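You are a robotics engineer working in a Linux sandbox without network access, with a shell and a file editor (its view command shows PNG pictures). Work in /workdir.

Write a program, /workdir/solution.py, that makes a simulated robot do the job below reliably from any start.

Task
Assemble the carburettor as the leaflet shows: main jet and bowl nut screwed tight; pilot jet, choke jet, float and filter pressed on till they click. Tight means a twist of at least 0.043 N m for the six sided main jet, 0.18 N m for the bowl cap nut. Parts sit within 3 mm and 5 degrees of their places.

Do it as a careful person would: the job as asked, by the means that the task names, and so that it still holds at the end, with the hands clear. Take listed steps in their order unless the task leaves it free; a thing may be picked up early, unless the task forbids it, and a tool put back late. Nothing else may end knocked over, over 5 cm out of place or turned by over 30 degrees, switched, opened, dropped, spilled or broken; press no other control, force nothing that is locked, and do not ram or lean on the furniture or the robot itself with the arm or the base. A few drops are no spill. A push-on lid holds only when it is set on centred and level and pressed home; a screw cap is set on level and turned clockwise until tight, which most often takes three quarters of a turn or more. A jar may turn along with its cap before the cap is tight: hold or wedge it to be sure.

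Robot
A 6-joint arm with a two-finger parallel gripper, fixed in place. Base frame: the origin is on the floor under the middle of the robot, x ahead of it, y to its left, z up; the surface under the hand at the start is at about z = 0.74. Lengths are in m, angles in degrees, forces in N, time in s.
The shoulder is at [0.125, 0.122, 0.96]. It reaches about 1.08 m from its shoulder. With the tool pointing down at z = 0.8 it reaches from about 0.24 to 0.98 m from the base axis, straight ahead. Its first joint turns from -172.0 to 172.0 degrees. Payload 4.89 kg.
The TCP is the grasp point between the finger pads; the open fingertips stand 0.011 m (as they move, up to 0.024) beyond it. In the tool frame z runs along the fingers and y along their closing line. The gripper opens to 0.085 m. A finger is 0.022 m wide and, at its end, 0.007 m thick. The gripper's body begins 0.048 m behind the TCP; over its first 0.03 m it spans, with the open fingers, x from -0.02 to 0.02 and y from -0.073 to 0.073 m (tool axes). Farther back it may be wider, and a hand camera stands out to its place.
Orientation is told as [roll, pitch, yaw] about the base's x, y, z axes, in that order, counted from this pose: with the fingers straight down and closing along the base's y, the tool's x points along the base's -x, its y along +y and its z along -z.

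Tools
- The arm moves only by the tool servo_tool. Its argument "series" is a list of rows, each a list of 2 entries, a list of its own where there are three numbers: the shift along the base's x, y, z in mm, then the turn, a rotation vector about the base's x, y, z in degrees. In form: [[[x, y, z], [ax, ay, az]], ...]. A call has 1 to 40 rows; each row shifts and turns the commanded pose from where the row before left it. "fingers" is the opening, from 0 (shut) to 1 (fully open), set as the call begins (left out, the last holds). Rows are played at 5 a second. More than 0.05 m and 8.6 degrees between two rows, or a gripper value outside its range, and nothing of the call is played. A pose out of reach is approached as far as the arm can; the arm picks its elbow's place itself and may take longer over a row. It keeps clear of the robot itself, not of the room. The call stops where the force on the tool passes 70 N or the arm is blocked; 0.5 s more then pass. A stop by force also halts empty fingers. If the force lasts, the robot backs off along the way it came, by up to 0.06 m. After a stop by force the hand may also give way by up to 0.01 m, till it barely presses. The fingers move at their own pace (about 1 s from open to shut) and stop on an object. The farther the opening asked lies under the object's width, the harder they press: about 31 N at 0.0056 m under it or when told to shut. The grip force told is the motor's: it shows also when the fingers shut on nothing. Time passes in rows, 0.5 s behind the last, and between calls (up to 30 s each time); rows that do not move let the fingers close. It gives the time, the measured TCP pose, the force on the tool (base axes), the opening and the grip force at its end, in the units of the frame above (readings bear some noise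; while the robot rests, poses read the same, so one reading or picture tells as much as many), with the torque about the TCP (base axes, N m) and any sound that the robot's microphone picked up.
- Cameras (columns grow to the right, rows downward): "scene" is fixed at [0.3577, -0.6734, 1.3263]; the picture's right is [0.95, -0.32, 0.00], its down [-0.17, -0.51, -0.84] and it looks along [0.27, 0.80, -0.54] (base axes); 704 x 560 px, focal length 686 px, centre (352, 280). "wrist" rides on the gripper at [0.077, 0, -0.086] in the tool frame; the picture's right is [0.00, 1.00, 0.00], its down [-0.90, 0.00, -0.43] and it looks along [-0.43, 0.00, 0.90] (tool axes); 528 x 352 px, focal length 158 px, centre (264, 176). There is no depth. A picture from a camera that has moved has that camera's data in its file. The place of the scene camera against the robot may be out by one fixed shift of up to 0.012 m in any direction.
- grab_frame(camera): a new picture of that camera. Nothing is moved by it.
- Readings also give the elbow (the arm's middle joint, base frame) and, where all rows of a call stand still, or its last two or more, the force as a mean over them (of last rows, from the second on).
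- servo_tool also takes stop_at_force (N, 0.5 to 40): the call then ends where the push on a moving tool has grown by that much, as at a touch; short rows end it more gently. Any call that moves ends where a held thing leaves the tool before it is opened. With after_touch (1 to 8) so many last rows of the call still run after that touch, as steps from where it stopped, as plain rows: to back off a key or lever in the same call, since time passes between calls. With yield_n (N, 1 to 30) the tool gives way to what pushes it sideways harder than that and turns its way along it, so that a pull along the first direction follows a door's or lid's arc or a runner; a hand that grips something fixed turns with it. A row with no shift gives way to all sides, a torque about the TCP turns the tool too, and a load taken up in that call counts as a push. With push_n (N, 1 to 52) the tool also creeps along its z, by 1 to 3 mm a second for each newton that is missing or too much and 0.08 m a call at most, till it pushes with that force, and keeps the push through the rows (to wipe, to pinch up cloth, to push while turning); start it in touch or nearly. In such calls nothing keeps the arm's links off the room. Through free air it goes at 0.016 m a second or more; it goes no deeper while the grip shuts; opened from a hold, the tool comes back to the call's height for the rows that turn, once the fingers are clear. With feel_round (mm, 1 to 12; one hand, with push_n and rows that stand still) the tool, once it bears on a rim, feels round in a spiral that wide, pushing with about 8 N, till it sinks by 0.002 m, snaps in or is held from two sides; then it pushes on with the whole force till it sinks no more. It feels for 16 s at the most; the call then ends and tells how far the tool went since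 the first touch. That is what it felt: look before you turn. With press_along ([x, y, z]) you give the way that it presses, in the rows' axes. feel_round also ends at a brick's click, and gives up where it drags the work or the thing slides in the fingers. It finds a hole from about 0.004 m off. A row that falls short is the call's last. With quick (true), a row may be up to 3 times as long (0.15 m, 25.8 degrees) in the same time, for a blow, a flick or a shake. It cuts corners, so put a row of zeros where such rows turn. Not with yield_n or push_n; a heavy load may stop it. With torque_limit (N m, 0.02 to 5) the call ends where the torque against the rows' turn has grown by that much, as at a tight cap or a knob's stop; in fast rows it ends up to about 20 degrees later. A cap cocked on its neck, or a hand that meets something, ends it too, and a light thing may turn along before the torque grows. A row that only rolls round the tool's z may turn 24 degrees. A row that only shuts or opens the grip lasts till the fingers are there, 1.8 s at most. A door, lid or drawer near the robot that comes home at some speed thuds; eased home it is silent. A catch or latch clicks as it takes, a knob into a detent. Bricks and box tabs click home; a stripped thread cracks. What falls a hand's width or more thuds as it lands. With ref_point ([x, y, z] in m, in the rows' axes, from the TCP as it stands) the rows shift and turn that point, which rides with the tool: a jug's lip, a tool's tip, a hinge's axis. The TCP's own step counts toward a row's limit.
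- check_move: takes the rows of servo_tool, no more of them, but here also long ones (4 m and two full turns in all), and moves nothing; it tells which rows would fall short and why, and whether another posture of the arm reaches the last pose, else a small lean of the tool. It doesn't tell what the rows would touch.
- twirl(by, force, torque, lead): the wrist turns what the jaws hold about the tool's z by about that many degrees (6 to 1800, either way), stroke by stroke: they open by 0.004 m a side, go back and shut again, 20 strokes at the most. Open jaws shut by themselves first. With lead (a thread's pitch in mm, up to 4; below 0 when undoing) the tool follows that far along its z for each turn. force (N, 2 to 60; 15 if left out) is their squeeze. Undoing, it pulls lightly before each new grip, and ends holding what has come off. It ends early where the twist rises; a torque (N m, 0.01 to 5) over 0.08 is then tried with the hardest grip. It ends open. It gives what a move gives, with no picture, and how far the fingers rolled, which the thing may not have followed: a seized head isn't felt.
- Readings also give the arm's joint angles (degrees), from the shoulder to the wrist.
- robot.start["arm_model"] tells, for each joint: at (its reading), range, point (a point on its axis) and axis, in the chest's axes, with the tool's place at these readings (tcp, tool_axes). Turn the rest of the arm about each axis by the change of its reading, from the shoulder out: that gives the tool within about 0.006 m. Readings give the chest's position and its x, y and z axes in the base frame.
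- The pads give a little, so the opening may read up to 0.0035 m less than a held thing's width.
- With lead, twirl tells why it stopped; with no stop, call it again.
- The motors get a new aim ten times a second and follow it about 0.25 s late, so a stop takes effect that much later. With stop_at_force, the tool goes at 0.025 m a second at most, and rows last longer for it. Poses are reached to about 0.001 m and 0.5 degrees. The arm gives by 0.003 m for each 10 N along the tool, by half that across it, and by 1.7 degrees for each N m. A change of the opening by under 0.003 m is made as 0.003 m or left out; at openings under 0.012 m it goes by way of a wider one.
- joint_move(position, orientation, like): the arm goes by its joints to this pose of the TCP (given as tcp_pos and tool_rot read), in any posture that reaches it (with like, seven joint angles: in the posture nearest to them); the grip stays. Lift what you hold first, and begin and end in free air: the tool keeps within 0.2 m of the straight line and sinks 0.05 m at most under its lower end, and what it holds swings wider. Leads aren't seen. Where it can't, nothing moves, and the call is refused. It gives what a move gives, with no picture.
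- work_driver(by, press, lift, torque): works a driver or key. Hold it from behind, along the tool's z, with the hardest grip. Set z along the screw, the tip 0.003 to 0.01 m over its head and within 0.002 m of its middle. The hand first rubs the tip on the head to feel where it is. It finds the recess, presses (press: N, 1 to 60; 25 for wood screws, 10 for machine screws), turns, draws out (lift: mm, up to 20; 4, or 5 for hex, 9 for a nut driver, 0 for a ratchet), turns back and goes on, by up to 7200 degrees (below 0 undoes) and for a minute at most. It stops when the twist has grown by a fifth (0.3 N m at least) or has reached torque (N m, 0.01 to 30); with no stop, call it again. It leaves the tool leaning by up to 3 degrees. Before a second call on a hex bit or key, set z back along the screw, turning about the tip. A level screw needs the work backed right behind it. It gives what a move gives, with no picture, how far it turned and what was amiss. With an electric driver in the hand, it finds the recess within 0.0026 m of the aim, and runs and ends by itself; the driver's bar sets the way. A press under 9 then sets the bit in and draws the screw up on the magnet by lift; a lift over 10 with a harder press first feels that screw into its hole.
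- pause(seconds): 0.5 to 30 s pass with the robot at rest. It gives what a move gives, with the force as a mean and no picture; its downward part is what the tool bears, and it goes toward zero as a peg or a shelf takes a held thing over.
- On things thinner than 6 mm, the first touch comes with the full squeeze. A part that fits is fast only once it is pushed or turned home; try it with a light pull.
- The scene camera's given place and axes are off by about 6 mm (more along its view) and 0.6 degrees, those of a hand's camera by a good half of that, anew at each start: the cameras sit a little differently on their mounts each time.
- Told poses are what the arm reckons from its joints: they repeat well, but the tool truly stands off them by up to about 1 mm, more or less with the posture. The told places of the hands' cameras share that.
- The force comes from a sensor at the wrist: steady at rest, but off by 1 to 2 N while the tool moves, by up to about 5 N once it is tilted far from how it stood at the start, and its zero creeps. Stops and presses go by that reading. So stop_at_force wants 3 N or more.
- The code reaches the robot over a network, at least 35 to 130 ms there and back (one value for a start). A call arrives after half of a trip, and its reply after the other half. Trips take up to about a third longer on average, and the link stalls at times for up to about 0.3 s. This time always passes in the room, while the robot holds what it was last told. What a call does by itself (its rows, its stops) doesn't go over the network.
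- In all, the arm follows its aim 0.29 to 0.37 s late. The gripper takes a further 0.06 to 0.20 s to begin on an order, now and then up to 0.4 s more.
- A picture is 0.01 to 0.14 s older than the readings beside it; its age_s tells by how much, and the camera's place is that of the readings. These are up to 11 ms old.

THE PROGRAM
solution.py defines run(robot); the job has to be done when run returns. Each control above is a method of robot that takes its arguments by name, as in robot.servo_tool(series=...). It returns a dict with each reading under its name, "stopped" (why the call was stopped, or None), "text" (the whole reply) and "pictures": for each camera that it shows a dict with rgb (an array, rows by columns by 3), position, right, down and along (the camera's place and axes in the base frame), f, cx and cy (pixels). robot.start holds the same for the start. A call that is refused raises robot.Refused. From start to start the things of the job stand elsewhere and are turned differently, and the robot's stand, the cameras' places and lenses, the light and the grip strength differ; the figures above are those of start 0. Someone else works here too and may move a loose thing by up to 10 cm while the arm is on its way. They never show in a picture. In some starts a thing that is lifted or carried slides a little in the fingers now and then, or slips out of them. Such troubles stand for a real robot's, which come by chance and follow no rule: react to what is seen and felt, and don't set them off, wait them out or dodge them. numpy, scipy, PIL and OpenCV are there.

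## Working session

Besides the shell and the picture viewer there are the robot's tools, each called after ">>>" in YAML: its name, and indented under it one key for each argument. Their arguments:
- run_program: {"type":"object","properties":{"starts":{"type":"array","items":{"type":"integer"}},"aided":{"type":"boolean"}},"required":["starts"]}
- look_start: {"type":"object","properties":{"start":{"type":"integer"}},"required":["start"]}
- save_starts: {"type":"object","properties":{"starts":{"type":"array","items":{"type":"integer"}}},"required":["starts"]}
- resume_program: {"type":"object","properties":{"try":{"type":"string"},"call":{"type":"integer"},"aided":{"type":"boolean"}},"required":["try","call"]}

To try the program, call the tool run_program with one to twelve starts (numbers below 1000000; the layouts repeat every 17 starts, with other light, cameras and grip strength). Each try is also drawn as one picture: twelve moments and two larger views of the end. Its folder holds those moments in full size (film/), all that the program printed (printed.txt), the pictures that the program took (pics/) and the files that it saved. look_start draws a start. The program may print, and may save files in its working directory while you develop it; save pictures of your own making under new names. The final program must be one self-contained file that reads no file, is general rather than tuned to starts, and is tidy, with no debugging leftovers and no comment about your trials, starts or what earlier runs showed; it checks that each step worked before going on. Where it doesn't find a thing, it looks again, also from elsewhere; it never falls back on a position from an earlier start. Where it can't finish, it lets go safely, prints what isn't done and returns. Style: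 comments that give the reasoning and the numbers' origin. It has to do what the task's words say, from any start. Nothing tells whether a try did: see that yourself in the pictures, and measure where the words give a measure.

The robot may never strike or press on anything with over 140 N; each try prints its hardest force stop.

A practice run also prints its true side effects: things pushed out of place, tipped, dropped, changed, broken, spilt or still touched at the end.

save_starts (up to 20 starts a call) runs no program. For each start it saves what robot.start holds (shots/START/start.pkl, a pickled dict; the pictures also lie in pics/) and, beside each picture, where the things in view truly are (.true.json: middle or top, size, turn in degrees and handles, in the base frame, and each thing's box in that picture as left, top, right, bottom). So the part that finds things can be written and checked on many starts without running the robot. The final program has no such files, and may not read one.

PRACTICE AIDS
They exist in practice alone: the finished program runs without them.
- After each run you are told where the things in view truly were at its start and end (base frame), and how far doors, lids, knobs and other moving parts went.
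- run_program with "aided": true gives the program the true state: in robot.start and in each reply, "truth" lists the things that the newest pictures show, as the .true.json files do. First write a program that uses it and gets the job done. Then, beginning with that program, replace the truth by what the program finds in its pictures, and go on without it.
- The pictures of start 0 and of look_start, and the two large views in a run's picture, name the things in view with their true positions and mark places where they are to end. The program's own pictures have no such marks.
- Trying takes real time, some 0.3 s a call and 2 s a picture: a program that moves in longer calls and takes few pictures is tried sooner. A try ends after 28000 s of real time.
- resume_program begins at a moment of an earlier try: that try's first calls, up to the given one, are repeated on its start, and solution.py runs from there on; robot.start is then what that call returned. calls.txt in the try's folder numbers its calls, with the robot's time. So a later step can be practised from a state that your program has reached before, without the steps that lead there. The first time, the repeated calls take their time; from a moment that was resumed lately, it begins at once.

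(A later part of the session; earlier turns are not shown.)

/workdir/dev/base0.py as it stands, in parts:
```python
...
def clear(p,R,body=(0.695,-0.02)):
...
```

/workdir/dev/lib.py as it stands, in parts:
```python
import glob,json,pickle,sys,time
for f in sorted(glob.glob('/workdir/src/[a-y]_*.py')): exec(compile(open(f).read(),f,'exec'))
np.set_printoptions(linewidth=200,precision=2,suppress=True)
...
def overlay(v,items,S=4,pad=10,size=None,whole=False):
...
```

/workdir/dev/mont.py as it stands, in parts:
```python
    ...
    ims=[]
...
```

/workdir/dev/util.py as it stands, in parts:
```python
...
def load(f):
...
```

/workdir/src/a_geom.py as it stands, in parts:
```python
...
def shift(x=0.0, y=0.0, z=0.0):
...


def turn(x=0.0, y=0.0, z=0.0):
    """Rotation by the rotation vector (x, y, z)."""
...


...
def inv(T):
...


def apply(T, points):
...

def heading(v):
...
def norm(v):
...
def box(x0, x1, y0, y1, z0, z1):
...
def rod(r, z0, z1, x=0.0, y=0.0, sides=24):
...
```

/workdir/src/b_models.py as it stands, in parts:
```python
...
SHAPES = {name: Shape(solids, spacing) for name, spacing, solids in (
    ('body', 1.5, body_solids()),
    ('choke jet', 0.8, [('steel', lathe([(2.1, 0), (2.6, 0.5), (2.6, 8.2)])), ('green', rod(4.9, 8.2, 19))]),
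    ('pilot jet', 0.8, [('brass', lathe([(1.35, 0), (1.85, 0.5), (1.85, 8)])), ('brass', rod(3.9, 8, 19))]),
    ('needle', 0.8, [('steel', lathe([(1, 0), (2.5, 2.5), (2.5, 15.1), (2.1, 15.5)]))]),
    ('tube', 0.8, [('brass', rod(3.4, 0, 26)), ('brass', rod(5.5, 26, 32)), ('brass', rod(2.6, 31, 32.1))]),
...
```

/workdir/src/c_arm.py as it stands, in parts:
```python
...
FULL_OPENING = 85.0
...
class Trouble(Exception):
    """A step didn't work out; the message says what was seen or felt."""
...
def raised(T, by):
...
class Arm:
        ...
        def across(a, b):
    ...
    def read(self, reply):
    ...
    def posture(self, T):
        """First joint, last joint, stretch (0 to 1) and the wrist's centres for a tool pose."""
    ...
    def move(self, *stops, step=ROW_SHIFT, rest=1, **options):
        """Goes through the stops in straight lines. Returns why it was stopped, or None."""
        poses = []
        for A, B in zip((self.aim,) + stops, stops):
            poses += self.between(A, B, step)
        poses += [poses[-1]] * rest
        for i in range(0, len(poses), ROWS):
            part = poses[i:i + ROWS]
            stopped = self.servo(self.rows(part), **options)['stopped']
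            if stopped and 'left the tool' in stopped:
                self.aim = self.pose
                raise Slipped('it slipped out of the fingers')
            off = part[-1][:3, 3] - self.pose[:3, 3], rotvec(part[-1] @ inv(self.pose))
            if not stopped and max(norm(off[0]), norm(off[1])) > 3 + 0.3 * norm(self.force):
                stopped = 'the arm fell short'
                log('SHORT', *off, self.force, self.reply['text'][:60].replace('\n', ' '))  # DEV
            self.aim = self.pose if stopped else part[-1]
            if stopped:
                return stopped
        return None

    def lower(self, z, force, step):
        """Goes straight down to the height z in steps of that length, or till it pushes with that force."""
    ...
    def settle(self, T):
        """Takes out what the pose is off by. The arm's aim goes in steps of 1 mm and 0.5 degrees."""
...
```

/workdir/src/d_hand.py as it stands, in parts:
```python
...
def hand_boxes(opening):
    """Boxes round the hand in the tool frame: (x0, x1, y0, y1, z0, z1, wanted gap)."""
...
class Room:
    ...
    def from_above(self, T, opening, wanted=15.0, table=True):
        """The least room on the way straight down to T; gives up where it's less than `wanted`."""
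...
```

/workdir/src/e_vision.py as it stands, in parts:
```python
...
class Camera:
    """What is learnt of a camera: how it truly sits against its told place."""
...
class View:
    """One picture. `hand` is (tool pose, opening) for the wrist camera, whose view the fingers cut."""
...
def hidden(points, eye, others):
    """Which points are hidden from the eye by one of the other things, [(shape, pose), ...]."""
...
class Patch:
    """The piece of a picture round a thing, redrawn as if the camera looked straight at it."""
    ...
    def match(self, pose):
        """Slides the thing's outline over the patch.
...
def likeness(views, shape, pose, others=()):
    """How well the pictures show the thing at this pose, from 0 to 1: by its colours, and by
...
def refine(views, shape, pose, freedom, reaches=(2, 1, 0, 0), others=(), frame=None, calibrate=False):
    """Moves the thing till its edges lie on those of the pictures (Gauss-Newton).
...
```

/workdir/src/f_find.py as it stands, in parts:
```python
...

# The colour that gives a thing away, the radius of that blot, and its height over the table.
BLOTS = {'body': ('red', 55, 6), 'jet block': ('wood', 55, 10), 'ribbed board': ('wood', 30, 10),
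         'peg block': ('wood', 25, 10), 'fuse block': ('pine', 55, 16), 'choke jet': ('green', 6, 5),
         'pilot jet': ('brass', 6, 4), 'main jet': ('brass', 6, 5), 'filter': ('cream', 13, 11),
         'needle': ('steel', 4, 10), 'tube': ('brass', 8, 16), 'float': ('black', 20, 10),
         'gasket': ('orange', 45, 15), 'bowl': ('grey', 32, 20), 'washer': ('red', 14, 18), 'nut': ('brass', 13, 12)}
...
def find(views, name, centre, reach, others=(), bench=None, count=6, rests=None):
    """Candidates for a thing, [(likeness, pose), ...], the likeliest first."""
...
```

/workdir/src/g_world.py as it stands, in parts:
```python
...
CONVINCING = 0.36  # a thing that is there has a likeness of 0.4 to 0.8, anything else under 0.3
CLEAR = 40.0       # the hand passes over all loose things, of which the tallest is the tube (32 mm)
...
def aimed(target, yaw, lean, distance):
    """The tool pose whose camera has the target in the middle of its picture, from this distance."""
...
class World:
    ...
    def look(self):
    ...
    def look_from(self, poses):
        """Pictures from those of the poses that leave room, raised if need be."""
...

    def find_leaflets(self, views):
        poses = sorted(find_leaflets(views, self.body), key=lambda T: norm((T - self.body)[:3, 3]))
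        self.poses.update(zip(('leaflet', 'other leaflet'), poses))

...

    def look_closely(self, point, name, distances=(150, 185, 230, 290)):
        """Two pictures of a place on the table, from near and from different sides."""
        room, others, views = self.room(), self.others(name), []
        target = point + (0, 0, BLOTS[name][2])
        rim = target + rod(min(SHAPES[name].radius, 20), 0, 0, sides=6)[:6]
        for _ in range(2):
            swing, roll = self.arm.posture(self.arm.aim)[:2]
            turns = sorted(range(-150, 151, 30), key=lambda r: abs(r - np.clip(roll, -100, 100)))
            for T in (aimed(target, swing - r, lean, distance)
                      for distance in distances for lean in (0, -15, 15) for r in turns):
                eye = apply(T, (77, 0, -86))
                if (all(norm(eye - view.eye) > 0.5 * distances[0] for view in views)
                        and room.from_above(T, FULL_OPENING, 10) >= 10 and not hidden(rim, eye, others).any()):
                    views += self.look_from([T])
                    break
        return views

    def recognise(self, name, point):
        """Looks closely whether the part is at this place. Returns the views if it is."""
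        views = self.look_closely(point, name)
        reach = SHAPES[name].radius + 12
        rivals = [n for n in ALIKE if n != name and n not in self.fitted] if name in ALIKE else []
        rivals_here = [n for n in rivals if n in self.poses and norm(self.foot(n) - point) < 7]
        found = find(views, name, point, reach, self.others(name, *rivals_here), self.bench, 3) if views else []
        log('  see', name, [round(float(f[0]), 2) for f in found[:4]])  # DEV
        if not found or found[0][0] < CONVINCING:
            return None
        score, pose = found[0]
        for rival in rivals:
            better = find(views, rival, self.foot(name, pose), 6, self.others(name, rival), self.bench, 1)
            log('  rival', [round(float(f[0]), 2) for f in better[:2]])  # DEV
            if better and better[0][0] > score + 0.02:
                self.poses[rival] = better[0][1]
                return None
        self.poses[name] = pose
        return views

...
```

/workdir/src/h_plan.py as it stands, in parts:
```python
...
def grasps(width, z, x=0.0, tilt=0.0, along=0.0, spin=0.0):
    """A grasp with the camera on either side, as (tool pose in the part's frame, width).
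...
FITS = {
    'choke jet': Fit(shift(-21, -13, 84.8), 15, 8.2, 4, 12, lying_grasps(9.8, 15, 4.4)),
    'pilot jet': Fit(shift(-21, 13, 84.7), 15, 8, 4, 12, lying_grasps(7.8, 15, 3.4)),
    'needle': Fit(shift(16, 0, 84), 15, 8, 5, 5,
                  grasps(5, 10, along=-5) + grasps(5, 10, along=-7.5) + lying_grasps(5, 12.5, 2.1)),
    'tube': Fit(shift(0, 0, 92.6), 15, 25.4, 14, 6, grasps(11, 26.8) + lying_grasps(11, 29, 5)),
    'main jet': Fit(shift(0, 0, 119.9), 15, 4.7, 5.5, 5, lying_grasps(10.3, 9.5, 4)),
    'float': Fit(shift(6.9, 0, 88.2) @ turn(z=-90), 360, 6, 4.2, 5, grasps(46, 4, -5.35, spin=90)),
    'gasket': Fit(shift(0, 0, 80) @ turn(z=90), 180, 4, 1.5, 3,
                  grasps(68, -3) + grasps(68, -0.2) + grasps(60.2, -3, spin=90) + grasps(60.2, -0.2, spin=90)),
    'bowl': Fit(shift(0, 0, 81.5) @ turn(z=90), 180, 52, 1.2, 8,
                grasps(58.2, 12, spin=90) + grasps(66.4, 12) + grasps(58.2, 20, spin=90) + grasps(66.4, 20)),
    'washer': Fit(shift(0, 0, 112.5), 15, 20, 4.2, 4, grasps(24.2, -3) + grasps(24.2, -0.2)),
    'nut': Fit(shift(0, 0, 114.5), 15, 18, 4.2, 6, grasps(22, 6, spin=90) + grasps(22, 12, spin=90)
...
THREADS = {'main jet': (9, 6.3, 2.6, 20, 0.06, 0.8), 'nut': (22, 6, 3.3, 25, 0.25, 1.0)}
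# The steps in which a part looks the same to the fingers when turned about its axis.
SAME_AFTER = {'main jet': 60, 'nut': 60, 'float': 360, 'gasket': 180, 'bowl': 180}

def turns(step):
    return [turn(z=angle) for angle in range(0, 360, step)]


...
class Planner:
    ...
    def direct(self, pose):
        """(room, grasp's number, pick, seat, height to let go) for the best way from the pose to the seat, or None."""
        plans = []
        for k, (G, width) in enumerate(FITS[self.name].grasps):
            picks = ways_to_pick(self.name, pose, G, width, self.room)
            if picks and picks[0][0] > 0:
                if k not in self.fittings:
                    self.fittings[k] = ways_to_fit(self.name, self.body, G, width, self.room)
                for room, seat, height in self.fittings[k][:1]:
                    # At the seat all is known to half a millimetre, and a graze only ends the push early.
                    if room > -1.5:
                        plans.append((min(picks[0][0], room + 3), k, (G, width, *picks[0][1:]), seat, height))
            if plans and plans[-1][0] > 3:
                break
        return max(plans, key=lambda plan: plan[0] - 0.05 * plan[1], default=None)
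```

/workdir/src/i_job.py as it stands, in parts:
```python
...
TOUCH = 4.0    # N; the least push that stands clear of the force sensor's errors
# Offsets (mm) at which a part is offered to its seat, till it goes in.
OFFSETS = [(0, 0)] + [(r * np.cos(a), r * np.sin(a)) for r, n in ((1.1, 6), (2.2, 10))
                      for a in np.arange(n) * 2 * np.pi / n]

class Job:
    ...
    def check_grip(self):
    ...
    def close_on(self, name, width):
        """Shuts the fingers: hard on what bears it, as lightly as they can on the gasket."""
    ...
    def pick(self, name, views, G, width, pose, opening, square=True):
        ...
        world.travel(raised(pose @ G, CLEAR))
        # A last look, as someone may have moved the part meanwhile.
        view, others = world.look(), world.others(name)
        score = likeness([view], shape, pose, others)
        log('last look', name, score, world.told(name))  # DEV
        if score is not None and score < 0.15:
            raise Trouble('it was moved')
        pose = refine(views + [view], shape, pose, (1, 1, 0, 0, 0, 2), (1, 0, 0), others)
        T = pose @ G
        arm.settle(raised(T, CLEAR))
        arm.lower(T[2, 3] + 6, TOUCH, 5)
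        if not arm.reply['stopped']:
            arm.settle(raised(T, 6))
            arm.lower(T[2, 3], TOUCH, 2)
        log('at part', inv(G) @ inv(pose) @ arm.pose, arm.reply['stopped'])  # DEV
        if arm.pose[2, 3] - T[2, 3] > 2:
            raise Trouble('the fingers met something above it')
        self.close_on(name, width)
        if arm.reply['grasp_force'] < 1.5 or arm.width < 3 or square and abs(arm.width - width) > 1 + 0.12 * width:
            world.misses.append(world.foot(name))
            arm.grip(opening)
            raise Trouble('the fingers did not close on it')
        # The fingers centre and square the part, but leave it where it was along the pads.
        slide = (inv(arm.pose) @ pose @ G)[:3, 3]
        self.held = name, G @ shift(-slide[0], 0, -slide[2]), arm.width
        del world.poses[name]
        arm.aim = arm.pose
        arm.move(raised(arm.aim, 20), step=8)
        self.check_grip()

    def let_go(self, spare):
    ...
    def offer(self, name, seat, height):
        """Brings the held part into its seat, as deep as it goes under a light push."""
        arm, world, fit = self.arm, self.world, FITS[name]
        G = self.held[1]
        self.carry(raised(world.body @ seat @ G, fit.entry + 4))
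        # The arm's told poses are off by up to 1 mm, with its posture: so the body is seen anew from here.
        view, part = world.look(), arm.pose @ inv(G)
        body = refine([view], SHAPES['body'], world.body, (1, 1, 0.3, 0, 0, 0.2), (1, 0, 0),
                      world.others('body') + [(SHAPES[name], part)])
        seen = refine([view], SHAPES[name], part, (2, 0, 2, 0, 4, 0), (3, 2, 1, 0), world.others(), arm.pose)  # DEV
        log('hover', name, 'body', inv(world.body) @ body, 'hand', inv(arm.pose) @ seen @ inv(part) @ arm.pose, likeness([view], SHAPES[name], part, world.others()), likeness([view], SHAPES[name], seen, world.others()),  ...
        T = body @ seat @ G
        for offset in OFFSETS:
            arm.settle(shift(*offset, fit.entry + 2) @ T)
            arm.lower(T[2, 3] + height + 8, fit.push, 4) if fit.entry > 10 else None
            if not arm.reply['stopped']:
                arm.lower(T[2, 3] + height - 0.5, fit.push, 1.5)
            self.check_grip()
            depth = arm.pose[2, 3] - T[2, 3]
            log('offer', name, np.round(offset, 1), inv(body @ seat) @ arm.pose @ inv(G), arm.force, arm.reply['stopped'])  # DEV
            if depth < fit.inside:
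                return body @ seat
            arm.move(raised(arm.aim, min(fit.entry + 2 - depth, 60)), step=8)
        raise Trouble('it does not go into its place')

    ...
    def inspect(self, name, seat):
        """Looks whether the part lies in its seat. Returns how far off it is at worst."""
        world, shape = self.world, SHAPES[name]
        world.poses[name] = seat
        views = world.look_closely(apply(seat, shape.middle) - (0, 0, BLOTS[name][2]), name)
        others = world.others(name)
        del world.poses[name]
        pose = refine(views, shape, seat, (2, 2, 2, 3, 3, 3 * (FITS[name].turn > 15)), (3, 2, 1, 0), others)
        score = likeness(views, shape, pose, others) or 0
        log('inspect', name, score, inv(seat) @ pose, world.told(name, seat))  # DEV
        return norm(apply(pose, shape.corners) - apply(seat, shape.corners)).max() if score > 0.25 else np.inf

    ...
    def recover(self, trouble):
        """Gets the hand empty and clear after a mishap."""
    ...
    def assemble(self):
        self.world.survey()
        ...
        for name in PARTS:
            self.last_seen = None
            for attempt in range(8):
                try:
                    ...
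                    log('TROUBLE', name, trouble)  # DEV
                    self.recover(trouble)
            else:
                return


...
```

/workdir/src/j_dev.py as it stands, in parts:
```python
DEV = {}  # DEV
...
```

```bash
cd /workdir && grep -h 'push1\|^in' runs/015_start0/printed.txt | cut -c1-130; for s in 2 4 9; do echo == $s; grep -E 'hover|offer|feel|push|twirl|TROUBLE|SHORT|gone|last look (gas|flo)' runs/029_start$s/log.txt | grep -v washer | sed -e 's/ the force on the tool/ F/; s/the twist at the wrist rose.*/TQ/; s/body <\([^|]*\)|[^>]*>/b\1/' | cut -c6-150; done
```

```text
in       t342 w46.0 g31 F[ 0.3 -0.5  1.4] T[0.08 0.   0.  ] d[0.2 0.4 3.6] r[ 0.3  0.2 -0.2] {'stopped': 'stopped in row 2: the fo
push10   t344 w46.0 g31 F[-2.2  0.  10.5] T[ 0.04 -0.05  0.05] d[0.4 1.1 3. ] r[ 0.6  0.1 -0.1] 
push15   t346 w46.0 g31 F[ 0.  -0.1 12.2] T[0.07 0.07 0.04] d[-0.   0.8  1.8] r[ 0.5  0.1 -0.1] {'heard': 'snap'}
== 2
p19 hover choke jet b-0.1,-0.0,-0.2 hand <1.8,0.0,-0.4|0.0,-1.3,0.0> 0.68 0.85 TRUE 0.2,0.9,0.7 tilt 1
p19 offer choke jet 0.0,0.0 <0.2,-0.3,6.0|-0.2,0.6,-0.0> 0.6,-0.4,-1.0  F
p19 offer choke jet 1.1,0.0 <-0.6,0.7,7.2|0.1,0.9,0.1> 1.6,-0.5,-0.2  F
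p19 offer choke jet 0.6,1.0 <0.1,-0.2,5.8|0.4,0.3,0.1> -0.2,-1.5,-1.9  F
p19 offer choke jet -0.5,1.0 <-0.2,-0.3,2.1|0.4,0.4,0.1> 0.1,-0.9,-2.4 None
p19 feel choke jet 0.94  F
p19 push 18 -0.46 1
p23 hover pilot jet b-0.1,0.6,-0.1 hand <0.6,-0.0,-0.1|-0.0,-2.0,-0.0> 0.79 0.78 TRUE -0.3,-0.1,-0.9 tilt 1
p23 offer pilot jet 0.0,0.0 <0.0,-0.1,1.7|0.0,-0.1,0.2> -0.4,-1.1,0.4 None
p23 feel pilot jet 0.78  F
p23 push 18 -0.12 1
p27 hover needle b0.3,0.2,0.1 hand <-0.4,-0.0,0.3|-0.0,0.9,0.0> None None TRUE -0.7,0.5,-0.3 tilt 1
p27 offer needle 0.0,0.0 <-0.7,0.0,2.5|-0.0,-0.2,-0.1> 0.2,0.6,0.1 None
p27 feel needle -0.88  F
p31 hover tube b0.2,0.1,-0.2 hand <-0.8,-0.0,0.8|-0.0,-0.3,-0.0> 0.62 0.64 TRUE -0.8,0.3,-0.2 tilt 2
p31 offer tube 0.0,0.0 <0.1,-0.3,0.5|-0.0,-0.3,-0.2> 0.0,0.1,2.2 None
p31 feel tube -0.35  F
p35 hover main jet b0.0,-0.1,-0.2 hand <1.6,0.0,-0.8|0.0,-3.2,0.0> 0.20 0.27 TRUE -0.7,0.8,0.5 tilt 1
p35 offer main jet 0.0,0.0 <0.3,0.1,2.5|0.2,0.0,0.1> -0.1,0.6,2.0  F
p35 twirl main jet -0.6,0.3,2.0 480.00 None
p35 twirl main jet -0.6,-0.0,1.3 480.00 None
p35 twirl main jet -0.4,0.1,1.2 95.00 TQ
p35 twirl main jet -0.4,0.1,1.2 0.00 TQ
p35 feel main jet 0.28  F
p38 last look float 0.52 TRUE -0.9,0.1,-1.1 tilt 0
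p39 hover float b0.3,0.2,0.0 hand <-1.6,-0.0,-0.8|0.0,1.7,-0.0> 0.44 0.45 TRUE 0.3,-0.1,-0.7 tilt 0
p39 offer float 0.0,0.0 <0.2,-0.6,1.8|-0.2,0.0,-0.1> -0.7,0.6,1.2  F
p39 push 18 -0.01 1
p44 last look gasket 0.68 TRUE -0.4,0.7,-0.6 tilt 0
p45 hover gasket b0.2,-0.1,-0.2 hand <-0.0,0.0,-0.3|0.0,-0.4,-0.0> 0.25 0.24 TRUE 0.3,-0.2,-0.6 tilt 0
p45 offer gasket 0.0,0.0 <0.1,-0.0,-0.1|-0.2,-0.2,0.1> -0.6,0.6,1.5 None
p49 hover bowl b0.1,-0.1,0.1 hand <-0.4,-0.0,-0.2|0.0,0.5,-0.0> -0.03 0.04 TRUE -0.7,0.1,-0.5 tilt 0
p49 offer bowl 0.0,0.0 <-0.0,0.0,-0.1|0.1,-0.1,-0.1> -0.7,0.5,1.7 None
== 4
p19 hover choke jet b0.1,-0.6,0.2 hand <-0.9,0.0,1.7|0.0,1.1,0.0> 0.74 0.83 TRUE -0.9,0.3,0.0 tilt 1
p19 offer choke jet 0.0,0.0 <-0.2,-0.4,0.9|-0.3,0.1,0.1> -3.0,-0.3,0.1 None
p19 feel choke jet 0.83  F
p19 push 18 -0.47 1
p23 hover pilot jet b-0.3,0.2,-0.4 hand <0.5,0.0,0.1|0.0,0.1,0.0> 0.43 0.60 TRUE -0.9,-0.4,0.1 tilt 2
p23 offer pilot jet 0.0,0.0 <-0.0,-0.1,1.7|0.1,0.1,-0.1> 0.1,2.3,-0.8 None
p23 feel pilot jet 1.28  F
p23 push 18 0.38 1
p27 hover needle b0.1,-0.1,0.1 hand <0.0,0.0,0.0|0.0,-0.0,0.0> None None TRUE -0.6,0.1,-0.3 tilt 2
p27 offer needle 0.0,0.0 <-0.4,-0.2,2.7|-0.2,0.3,0.0> 0.2,0.5,-0.4 None
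p27 feel needle -0.76  F
p31 hover tube b0.2,0.0,0.1 hand <-0.6,0.0,0.6|0.0,-0.2,0.0> 0.55 0.56 TRUE -0.5,0.0,-0.8 tilt 1
p31 offer tube 0.0,0.0 <0.2,0.1,0.3|0.1,0.1,0.0> -0.1,0.0,2.4 None
p31 feel tube -0.27  F
p35 hover main jet b-0.0,0.6,-0.1 hand <2.6,0.0,-0.6|0.0,-6.6,-0.0> 0.31 0.44 TRUE -0.8,-0.6,0.3 tilt 1
p35 offer main jet 0.0,0.0 <0.1,-0.5,2.8|0.1,-0.1,0.3> 1.2,1.4,3.5  F
p35 twirl main jet 0.0,-0.7,1.6 480.00 None
p35 twirl main jet 0.1,-0.4,0.6 480.00 None
p35 twirl main jet -0.1,0.3,0.5 96.00 TQ
p35 twirl main jet -0.1,0.4,0.5 1.00 TQ
p35 feel main jet 0.35  F
p38 last look float 0.62 TRUE -1.4,-0.3,-0.8 tilt 0
p39 hover float b0.2,0.1,-0.0 hand <-1.0,0.0,0.5|0.0,0.8,0.0> 0.45 0.46 TRUE -0.6,-0.4,-0.4 tilt 0
p39 offer float 0.0,0.0 <0.2,-0.0,1.6|0.1,-0.1,0.0> 0.4,0.3,0.6  F
p39 push 18 0.14 1
p44 last look gasket 0.63 TRUE -1.3,0.5,-0.2 tilt 0
p45 hover gasket b0.2,-0.4,-0.2 hand <0.1,0.0,0.5|0.0,-0.4,-0.0> 0.18 0.17 TRUE -1.0,0.2,-0.4 tilt 1
p45 offer gasket 0.0,0.0 <0.2,-0.1,0.0|0.1,-0.2,0.1> -0.3,0.3,2.0 None
p49 hover bowl b0.2,0.0,0.1 hand <0.2,-0.0,-0.3|-0.0,-0.5,-0.0> 0.29 0.32 TRUE -1.3,0.1,-0.0 tilt 0
p49 offer bowl 0.0,0.0 <0.1,0.6,0.0|-0.1,0.1,-0.1> -0.6,-0.2,-1.2 None
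== 9
p19 hover choke jet b-0.1,-0.0,0.1 hand <-0.6,-0.0,1.3|-0.0,-0.5,-0.0> 0.78 0.79 TRUE -0.1,0.6,-0.1 tilt 1
p19 offer choke jet 0.0,0.0 <-0.3,0.2,1.5|-0.1,-0.1,-0.2> -0.6,-0.4,2.1 None
p19 feel choke jet 1.06  F
p19 push 18 -0.44 1
p23 hover pilot jet b0.1,0.3,-0.1 hand <1.1,0.0,-0.6|0.0,-3.2,0.0> 0.70 0.71 TRUE -0.2,-0.3,0.3 tilt 0
p23 offer pilot jet 0.0,0.0 <-0.2,-0.6,1.3|0.1,0.5,0.2> -0.4,-0.7,0.0 None
p23 feel pilot jet 0.93  F
p23 push 18 -0.17 1
p27 hover needle b0.2,-0.1,-0.1 hand <0.0,0.0,-0.0|-0.0,0.0,0.0> None None 
p27 offer needle 0.0,0.0 <0.2,0.1,3.8|-0.1,0.1,-0.1> -0.1,-0.5,1.5 None
p27 feel needle -0.60  F
p31 hover tube b0.1,0.0,0.1 hand <0.7,-0.0,-0.1|-0.0,-1.3,-0.0> 0.49 0.53 TRUE 0.0,0.3,0.1 tilt 0
p31 offer tube 0.0,0.0 <0.3,-0.1,0.2|-0.1,-0.1,0.1> 0.8,-0.7,1.1 None
p31 feel tube -0.33  F
p35 hover main jet b0.2,0.0,0.1 hand <0.7,-0.0,0.8|0.0,-3.1,-0.0> 0.41 0.47 TRUE -0.2,0.5,-0.2 tilt 1
p35 offer main jet 0.0,0.0 <0.4,-0.1,3.1|-0.2,0.0,-0.0> 1.1,1.5,-0.5  F
p35 twirl main jet 0.8,0.1,2.1 480.00 None
p35 twirl main jet 0.2,0.1,1.2 480.00 None
p35 twirl main jet 0.6,-0.3,1.0 110.00 TQ
p35 twirl main jet 0.6,-0.3,1.0 1.00 TQ
p35 feel main jet 0.01  F
p38 last look float 0.59 TRUE 0.4,0.2,-0.7 tilt 0
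p41 last look float 0.59 TRUE 0.4,0.5,-0.7 tilt 0
p42 hover float b0.2,0.2,0.1 hand <-0.3,0.0,-0.4|0.0,2.0,-0.0> 0.46 0.48 TRUE -0.2,0.6,-0.0 tilt 0
p42 offer float 0.0,0.0 <-0.3,-0.2,1.7|0.1,0.2,-0.2> 0.1,-0.3,0.7  F
p42 push 18 0.02 1
p47 last look gasket 0.65 TRUE 1.1,1.1,-0.1 tilt 0
p48 hover gasket b0.4,-0.4,-0.3 hand <0.1,-0.0,0.5|0.0,-0.3,0.0> 0.14 0.22 TRUE -0.4,1.0,-0.4 tilt 1
p48 offer gasket 0.0,0.0 <-0.3,-0.3,-0.0|0.2,0.1,0.2> 0.4,-0.6,0.2  F
p52 hover bowl b0.1,-0.1,0.2 hand <-0.4,0.0,-0.5|0.0,-0.1,-0.0> 0.20 0.33 TRUE 1.0,0.1,-0.0 tilt 0
p52 offer bowl 0.0,0.0 <-0.1,0.1,0.3|0.1,-0.1,-0.2> -0.8,1.1,-0.1 None
```

```bash
cd /workdir/dev && cat >> lib.py <<'EOF'
def log(*a): pass
def looks(run):
    """the looks of a run: list of dicts with .view added"""
    f=open(glob.glob(f'/workdir/runs/{run}/looks.pkl')[0],'rb'); L=[None]
    while True:
        try: L.append(pickle.load(f))
        except EOFError: break
    return L
def view_of(d,corr=None):
    p=dict(d['pic']); p['rgb']=cv2.imdecode(p['rgb'],cv2.IMREAD_COLOR); c=Camera(); c.correction=d['corr'] if corr is None else corr
    return View(p,c,d['hand'])
def oth(d,*w): return [(SHAPES[n],T) for n,T in d['poses'].items() if n not in w]
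EOF
sed -i "s/glob.glob('\/workdir\/src\/\[a-y\]_\*.py')/glob.glob('\/workdir\/src\/[a-i]_*.py')/" lib.py
cat > t18.py <<'EOF'
from lib import *
C=pickle.load(open('cal.pkl','rb')); print(np.array([C[i][0][2,3]-740 for i in range(17)]))
ims=[]
for s,ps in ((0,(51,53,41,43)),(2,(42,44,36,38)),(4,(42,44,37,38)),(9,(45,47,39,41))):
    L=looks(f'029_start{s}'); print(s,L[30]['poses']['body'][:3,3])
    for k,p in enumerate(ps):
        n='gasket' if k<2 else 'float'; d=L[ps[1] if k<2 else ps[3]]
        ims.append(overlay(view_of(L[p]),[(SHAPES[n],d['poses'][n])],size=300))
out=np.zeros((4*230,1200,3),np.uint8)
for k,im in enumerate(ims):
    im=im[:230,:300]; out[k//4*230:k//4*230+im.shape[0],k%4*300:k%4*300+im.shape[1]]=im
cv2.imwrite('../v/a.png',out)
EOF
python3 t18.py
```

```text
[ 0.61  0.06  0.53  0.44  0.46  0.22  0.63  0.69  0.49  0.41  1.35 -0.46  0.82  0.73 -0.03 -0.2   0.01]
0 [700.08 -39.73 740.83]
2 [750.52  59.53 740.82]
4 [650.75  60.3  740.49]
9 [699.4  -40.39 740.35]
```

View /workdir/v/a.png

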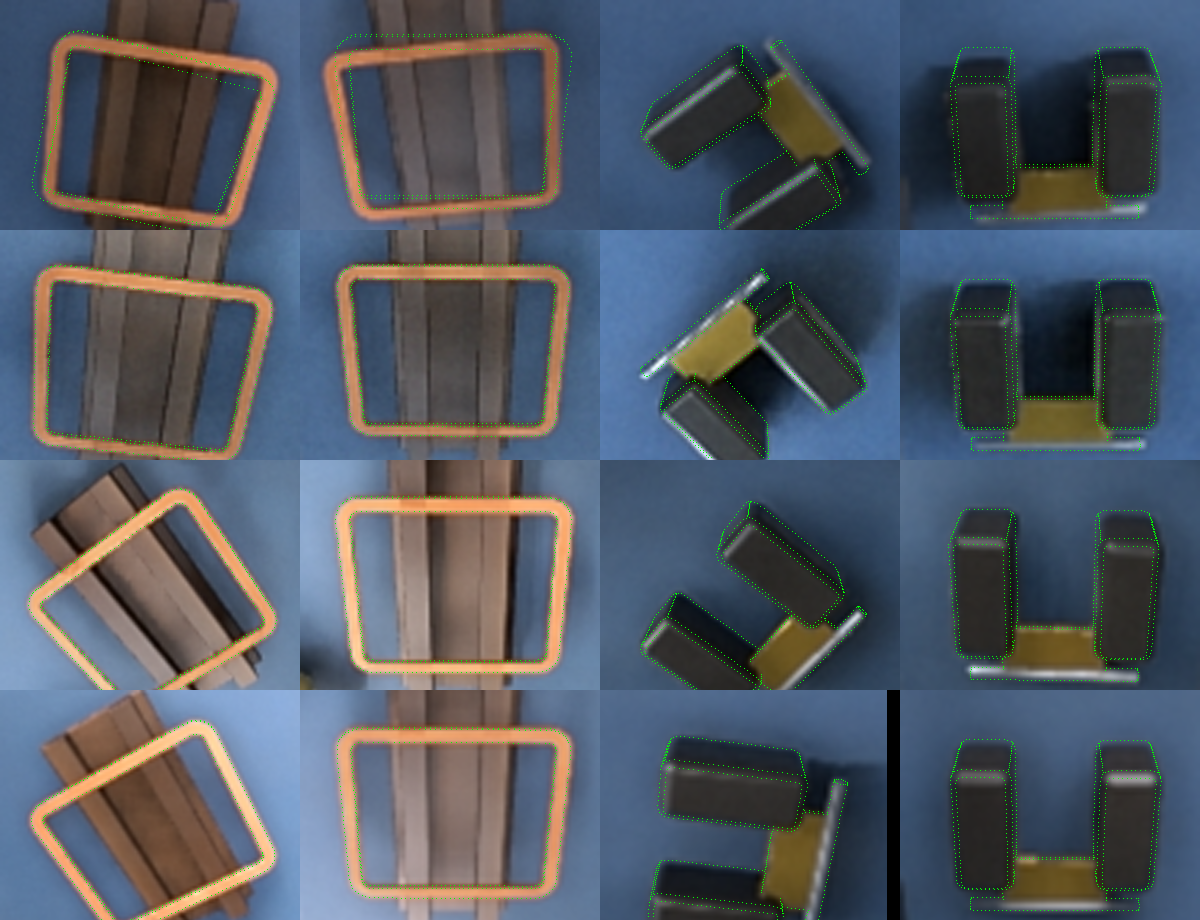

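```bash
cd /workdir/dev && cat >> lib.py <<'EOF'
def tile(ims,cols,w,h,f='../v/a.png'):
    rows=-(-len(ims)//cols); out=np.zeros((rows*h,cols*w,3),np.uint8)
    for k,im in enumerate(ims):
        im=im[:h,:w]; out[k//cols*h:k//cols*h+im.shape[0],k%cols*w:k%cols*w+im.shape[1]]=im
    cv2.imwrite(f,out)
EOF
cat > t19.py <<'EOF'
from lib import *
ims=[]
for n in ('choke jet','pilot jet','main jet','float'):
  for s in (0,2,4,9):
    for d in looks(f'029_start{s}')[1:]:
        if d['held'] and d['held'][0]==n and not (n=='float' and s==9): ims.append(overlay(view_of(d),[(SHAPES[n],d['hand'][0]@inv(d['held'][1]))],size=290,pad=12))
tile(ims,4,300,250)
EOF
python3 t19.py
```

```text
(no output)
```

View /workdir/v/a.png

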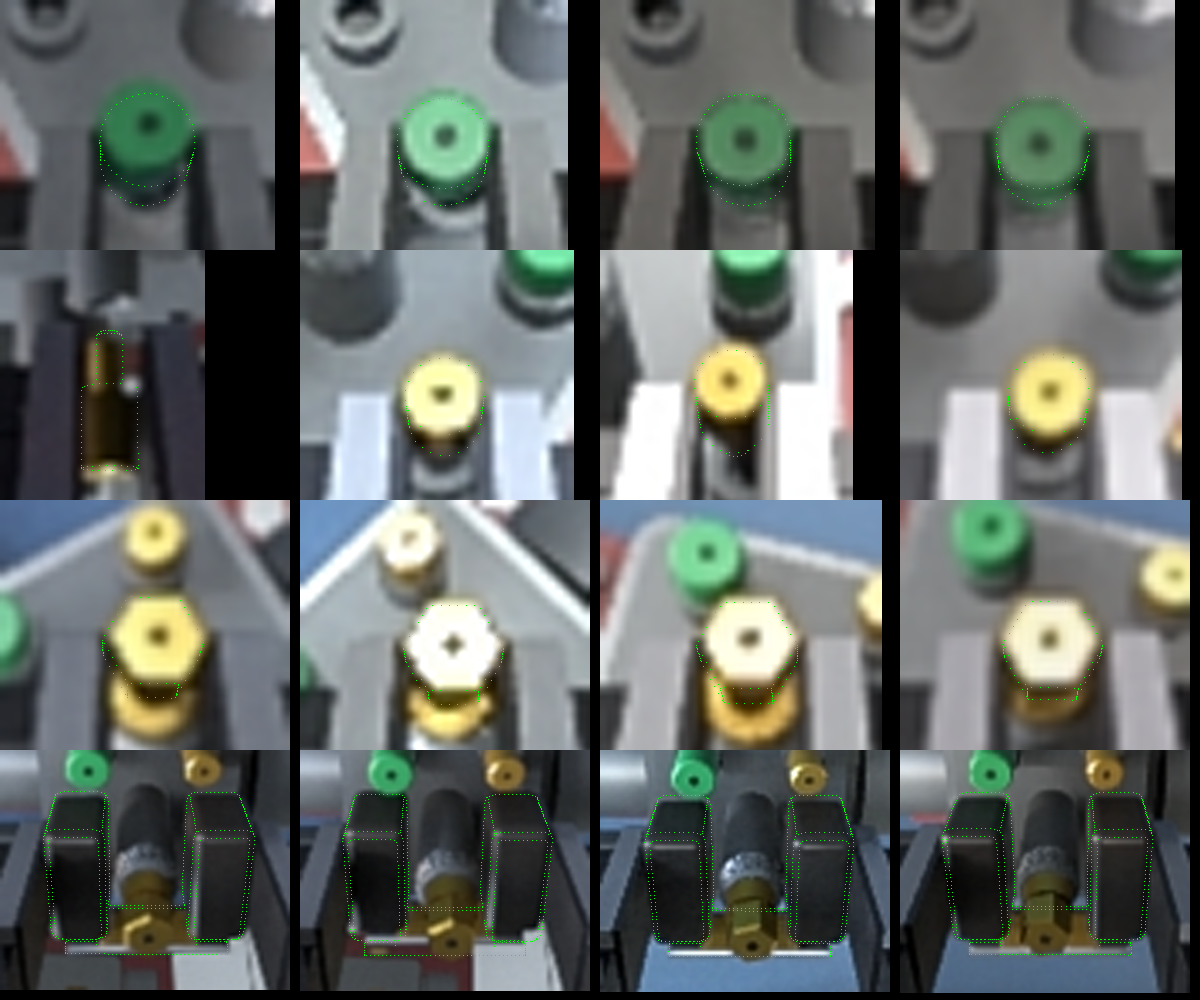

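```bash
cd /workdir
python3 - <<'EOF'
p='src/c_arm.py'; s=open(p).read()
s=s.replace("> 3 + 0.3 * norm(self.force)","> 3 + 0.6 * norm(self.force)")
open(p,'w').write(s)

p='src/f_find.py'; s=open(p).read()
s=s.replace('''def find_leaflets(''','''def polish(views, name, score, pose, others):
    """Tries the fit from a few other yaws: a frame's inner and outer edges can trap it."""
    shape, found = SHAPES[name], [(score, pose)]
    middle = apply(pose, shape.middle)
    for yaw in (-9, -6, -3, 0, 3, 6, 9) if name in SAME_AFTER or abs(pose[2, 2]) < 0.5 else ():
        start = shift(*middle) @ turn(z=yaw) @ shift(*-middle) @ pose
        start = Patch(views[0], shape, start, 6, others).match(start)[2]
        start = refine(views, shape, start, (3, 3, 0, 0, 0, 4), (2, 1, 0, 0), others)
        found.append((likeness(views, shape, start, others) or 0.0, start))
    return max(found, key=lambda f: f[0])


def find_leaflets(''')
s=s.replace('''# The colour that gives''','''# The steps in which a part that isn't round looks the same when turned about its axis.
SAME_AFTER = {'main jet': 60, 'nut': 60, 'float': 360, 'gasket': 180, 'bowl': 180}

# The colour that gives''')
open(p,'w').write(s)

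p='src/g_world.py'; s=open(p).read()
s=s.replace('''        if not found or found[0][0] < CONVINCING:
            return None
        score, pose = found[0]
''','''        score, pose = polish(views, name, *found[0], others) if found else (0, None)
        if score < CONVINCING:
            return None
''').replace('''        found = find(views, name, point, reach, self.others(name, *rivals_here), self.bench, 3) if views else []
''','''        others = self.others(name, *rivals_here)
        found = find(views, name, point, reach, others, self.bench, 3) if views else []
''')
old=s[s.index("    def look_closely("):s.index("    def recognise(")]
s=s.replace(old,'''    def look_at(self, target, distances, clear=lambda eye: True):
        """Two pictures of a point, from as near as there is room and from different sides."""
        room, views = self.room(), []
        for _ in range(2):
            swing, roll = self.arm.posture(self.arm.aim)[:2]
            rolls = sorted(range(-150, 151, 30), key=lambda r: abs(r - np.clip(roll, -100, 100)))
            for T in (aimed(target, swing - r, lean, distance)
                      for distance in distances for lean in (0, -15, 15) for r in rolls):
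                eye = apply(T, (77, 0, -86))
                if (all(norm(eye - view.eye) > 0.5 * distances[0] for view in views)
                        and room.from_above(T, FULL_OPENING, 10) >= 10 and clear(eye)):
                    views += self.look_from([T])
                    break
        return views

    def look_closely(self, point, name, distances=(150, 185, 230, 290)):
        """Pictures of the place on the table where a thing is thought to be, unhidden if that can be."""
        target, others = point + (0, 0, BLOTS[name][2]), self.others(name)
        rim = target + rod(min(SHAPES[name].radius, 20), 0, 0, sides=6)[:6]
        for share in (0.1, 0.6, 1.1):
            views = self.look_at(target, distances, lambda eye: hidden(rim, eye, others).mean() < share)
            if views:
                break
        return views

''')
open(p,'w').write(s)

p='src/h_plan.py'; s=open(p).read()
s=s[:s.index("# The steps in which a part looks")]+s[s.index("\n\ndef turns("):]
s=s.replace("plans[-1][0] > 3:","plans[-1][0] > 1.9:")
s=s.replace("shift(0, 0, 92.6)","shift(0, 0, 92.4)").replace("shift(16, 0, 84), 15, 8, 5,","shift(16, 0, 83.3), 15, 8.7, 5.5,")
s=s.replace("360, 6, 4.2, 5, grasps(46, 4, -5.35, spin=90)","360, 6, 2.4, 6, grasps(46, 4, 1, spin=90)")
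s=s.replace("grasps(68, -3) + grasps(68, -0.2) + grasps(60.2, -3, spin=90) + grasps(60.2, -0.2, spin=90)","grasps(68, -3) + grasps(60.2, -3, spin=90) + grasps(68, 0) + grasps(60.2, 0, spin=90)").replace("grasps(24.2, -0.2)","grasps(24.2, 0)")
open(p,'w').write(s)

p='src/i_job.py'; s=open(p).read()
old=s[s.index("        T = pose @ G\n        arm.settle(raised(T, CLEAR))"):s.index("        self.close_on(name, width)")]
s=s.replace(old,'''        T = pose @ G
        # Where the pads come within 2 mm of what the part lies on, they feel for it: that tells
        # the part's height better than the pictures do.
        spare = apply(T, box(*hand_boxes(opening)[0, :6]))[:, 2].min() - apply(pose, shape.corners)[:, 2].min()
        feel = -1 < spare < 2
        arm.settle(raised(T, CLEAR))
        if not arm.lower(T[2, 3] + 6, TOUCH, 5):
            arm.settle(raised(T, 6))
            touched = arm.lower(T[2, 3] - feel * (spare + 3), TOUCH, 1.5)
            if feel and touched and abs(arm.pose[2, 3] - T[2, 3] + spare) < 2:
                log('felt', arm.pose[2, 3] - T[2, 3] + spare)  # DEV
                pose = raised(pose, arm.pose[2, 3] - T[2, 3] + spare)
        log('at part', inv(G) @ inv(pose) @ arm.pose, arm.reply['stopped'])  # DEV
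        if arm.pose[2, 3] - T[2, 3] > 2:
            raise Trouble('the fingers met something above it')
''')
s=s.replace("        arm.move(raised(arm.aim, 20), step=8)\n        self.check_grip()\n","""        world.look(); log('gripped', world.told(name, arm.pose @ inv(self.held[1])))  # DEV
        arm.move(raised(arm.aim, 20), step=8)
        self.check_grip()
        world.look(); log('lifted', world.told(name, arm.pose @ inv(self.held[1])))  # DEV
""")
s=s.replace('''views = world.look_closely(apply(seat, shape.middle) - (0, 0, BLOTS[name][2]), name)''','''views = world.look_at(apply(seat, shape.middle), (150, 185, 230))''')
s=s.replace('''OFFSETS = [(0, 0)] + [(r * np.cos(a), r * np.sin(a)) for r, n in ((1.1, 6), (2.2, 10))
                      for a in np.arange(n) * 2 * np.pi / n]''','''# They lie along and across the pads; a part can slide along them, but not across.
OFFSETS = sorted(((u, v) for u in np.arange(-3, 3.1) for v in (-1, 0, 1)), key=lambda o: o[0] ** 2 + 3 * o[1] ** 2)[:17]''')
s=s.replace('''        for offset in OFFSETS:
            arm.settle(shift(*offset, fit.entry + 2) @ T)''','''        for u, v in OFFSETS:
            arm.settle(shift(*np.cross(u * T[:3, 1], (0, 0, 1)) + v * T[:3, 1] + (0, 0, fit.entry + 2)) @ T)''').replace("np.round(offset, 1)","u, v")
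s=s.replace("for attempt in range(8):","for attempt in range(8):  # DEV\n            # for _ in range(8):  # DEV") if False else s
s=s.replace('''                    self.recover(trouble)
''','''                    self.recover(trouble)
                    if 'not found' in str(trouble):  # DEV
                        return  # DEV
''')
open(p,'w').write(s)
EOF
python3 - <<'EOF'
import sys; sys.path.insert(0,'/workdir/dev')
from lib import *
print(FITS['float'].grasps[0][0][:3,3], apply(FITS['float'].seat@FITS['float'].grasps[0][0],(0,0,0)))
L=looks('029_start0')
for n,ps in (('gasket',(51,52,53)),('float',(41,42,43))):
    d=L[ps[2]]; V=[view_of(L[p]) for p in ps[:2]]; t=time.time(); s,T=polish(V,n,0,d['poses'][n],oth(d,n)); print(n,s,T[:3,3],heading(T[:3,0]),time.time()-t)
EOF
./build.sh src/[a-j]_*.py
```

```text
[ 0.    1.   25.86] [  7.9    0.   114.06]
gasket 0.7245121035921992 [ 638.43 -254.19  754.83] 66.81426984880908 0.42761778831481934
float 0.5387295014104753 [740.06 242.01 740.83] 53.14409783725189 0.4195890426635742
```

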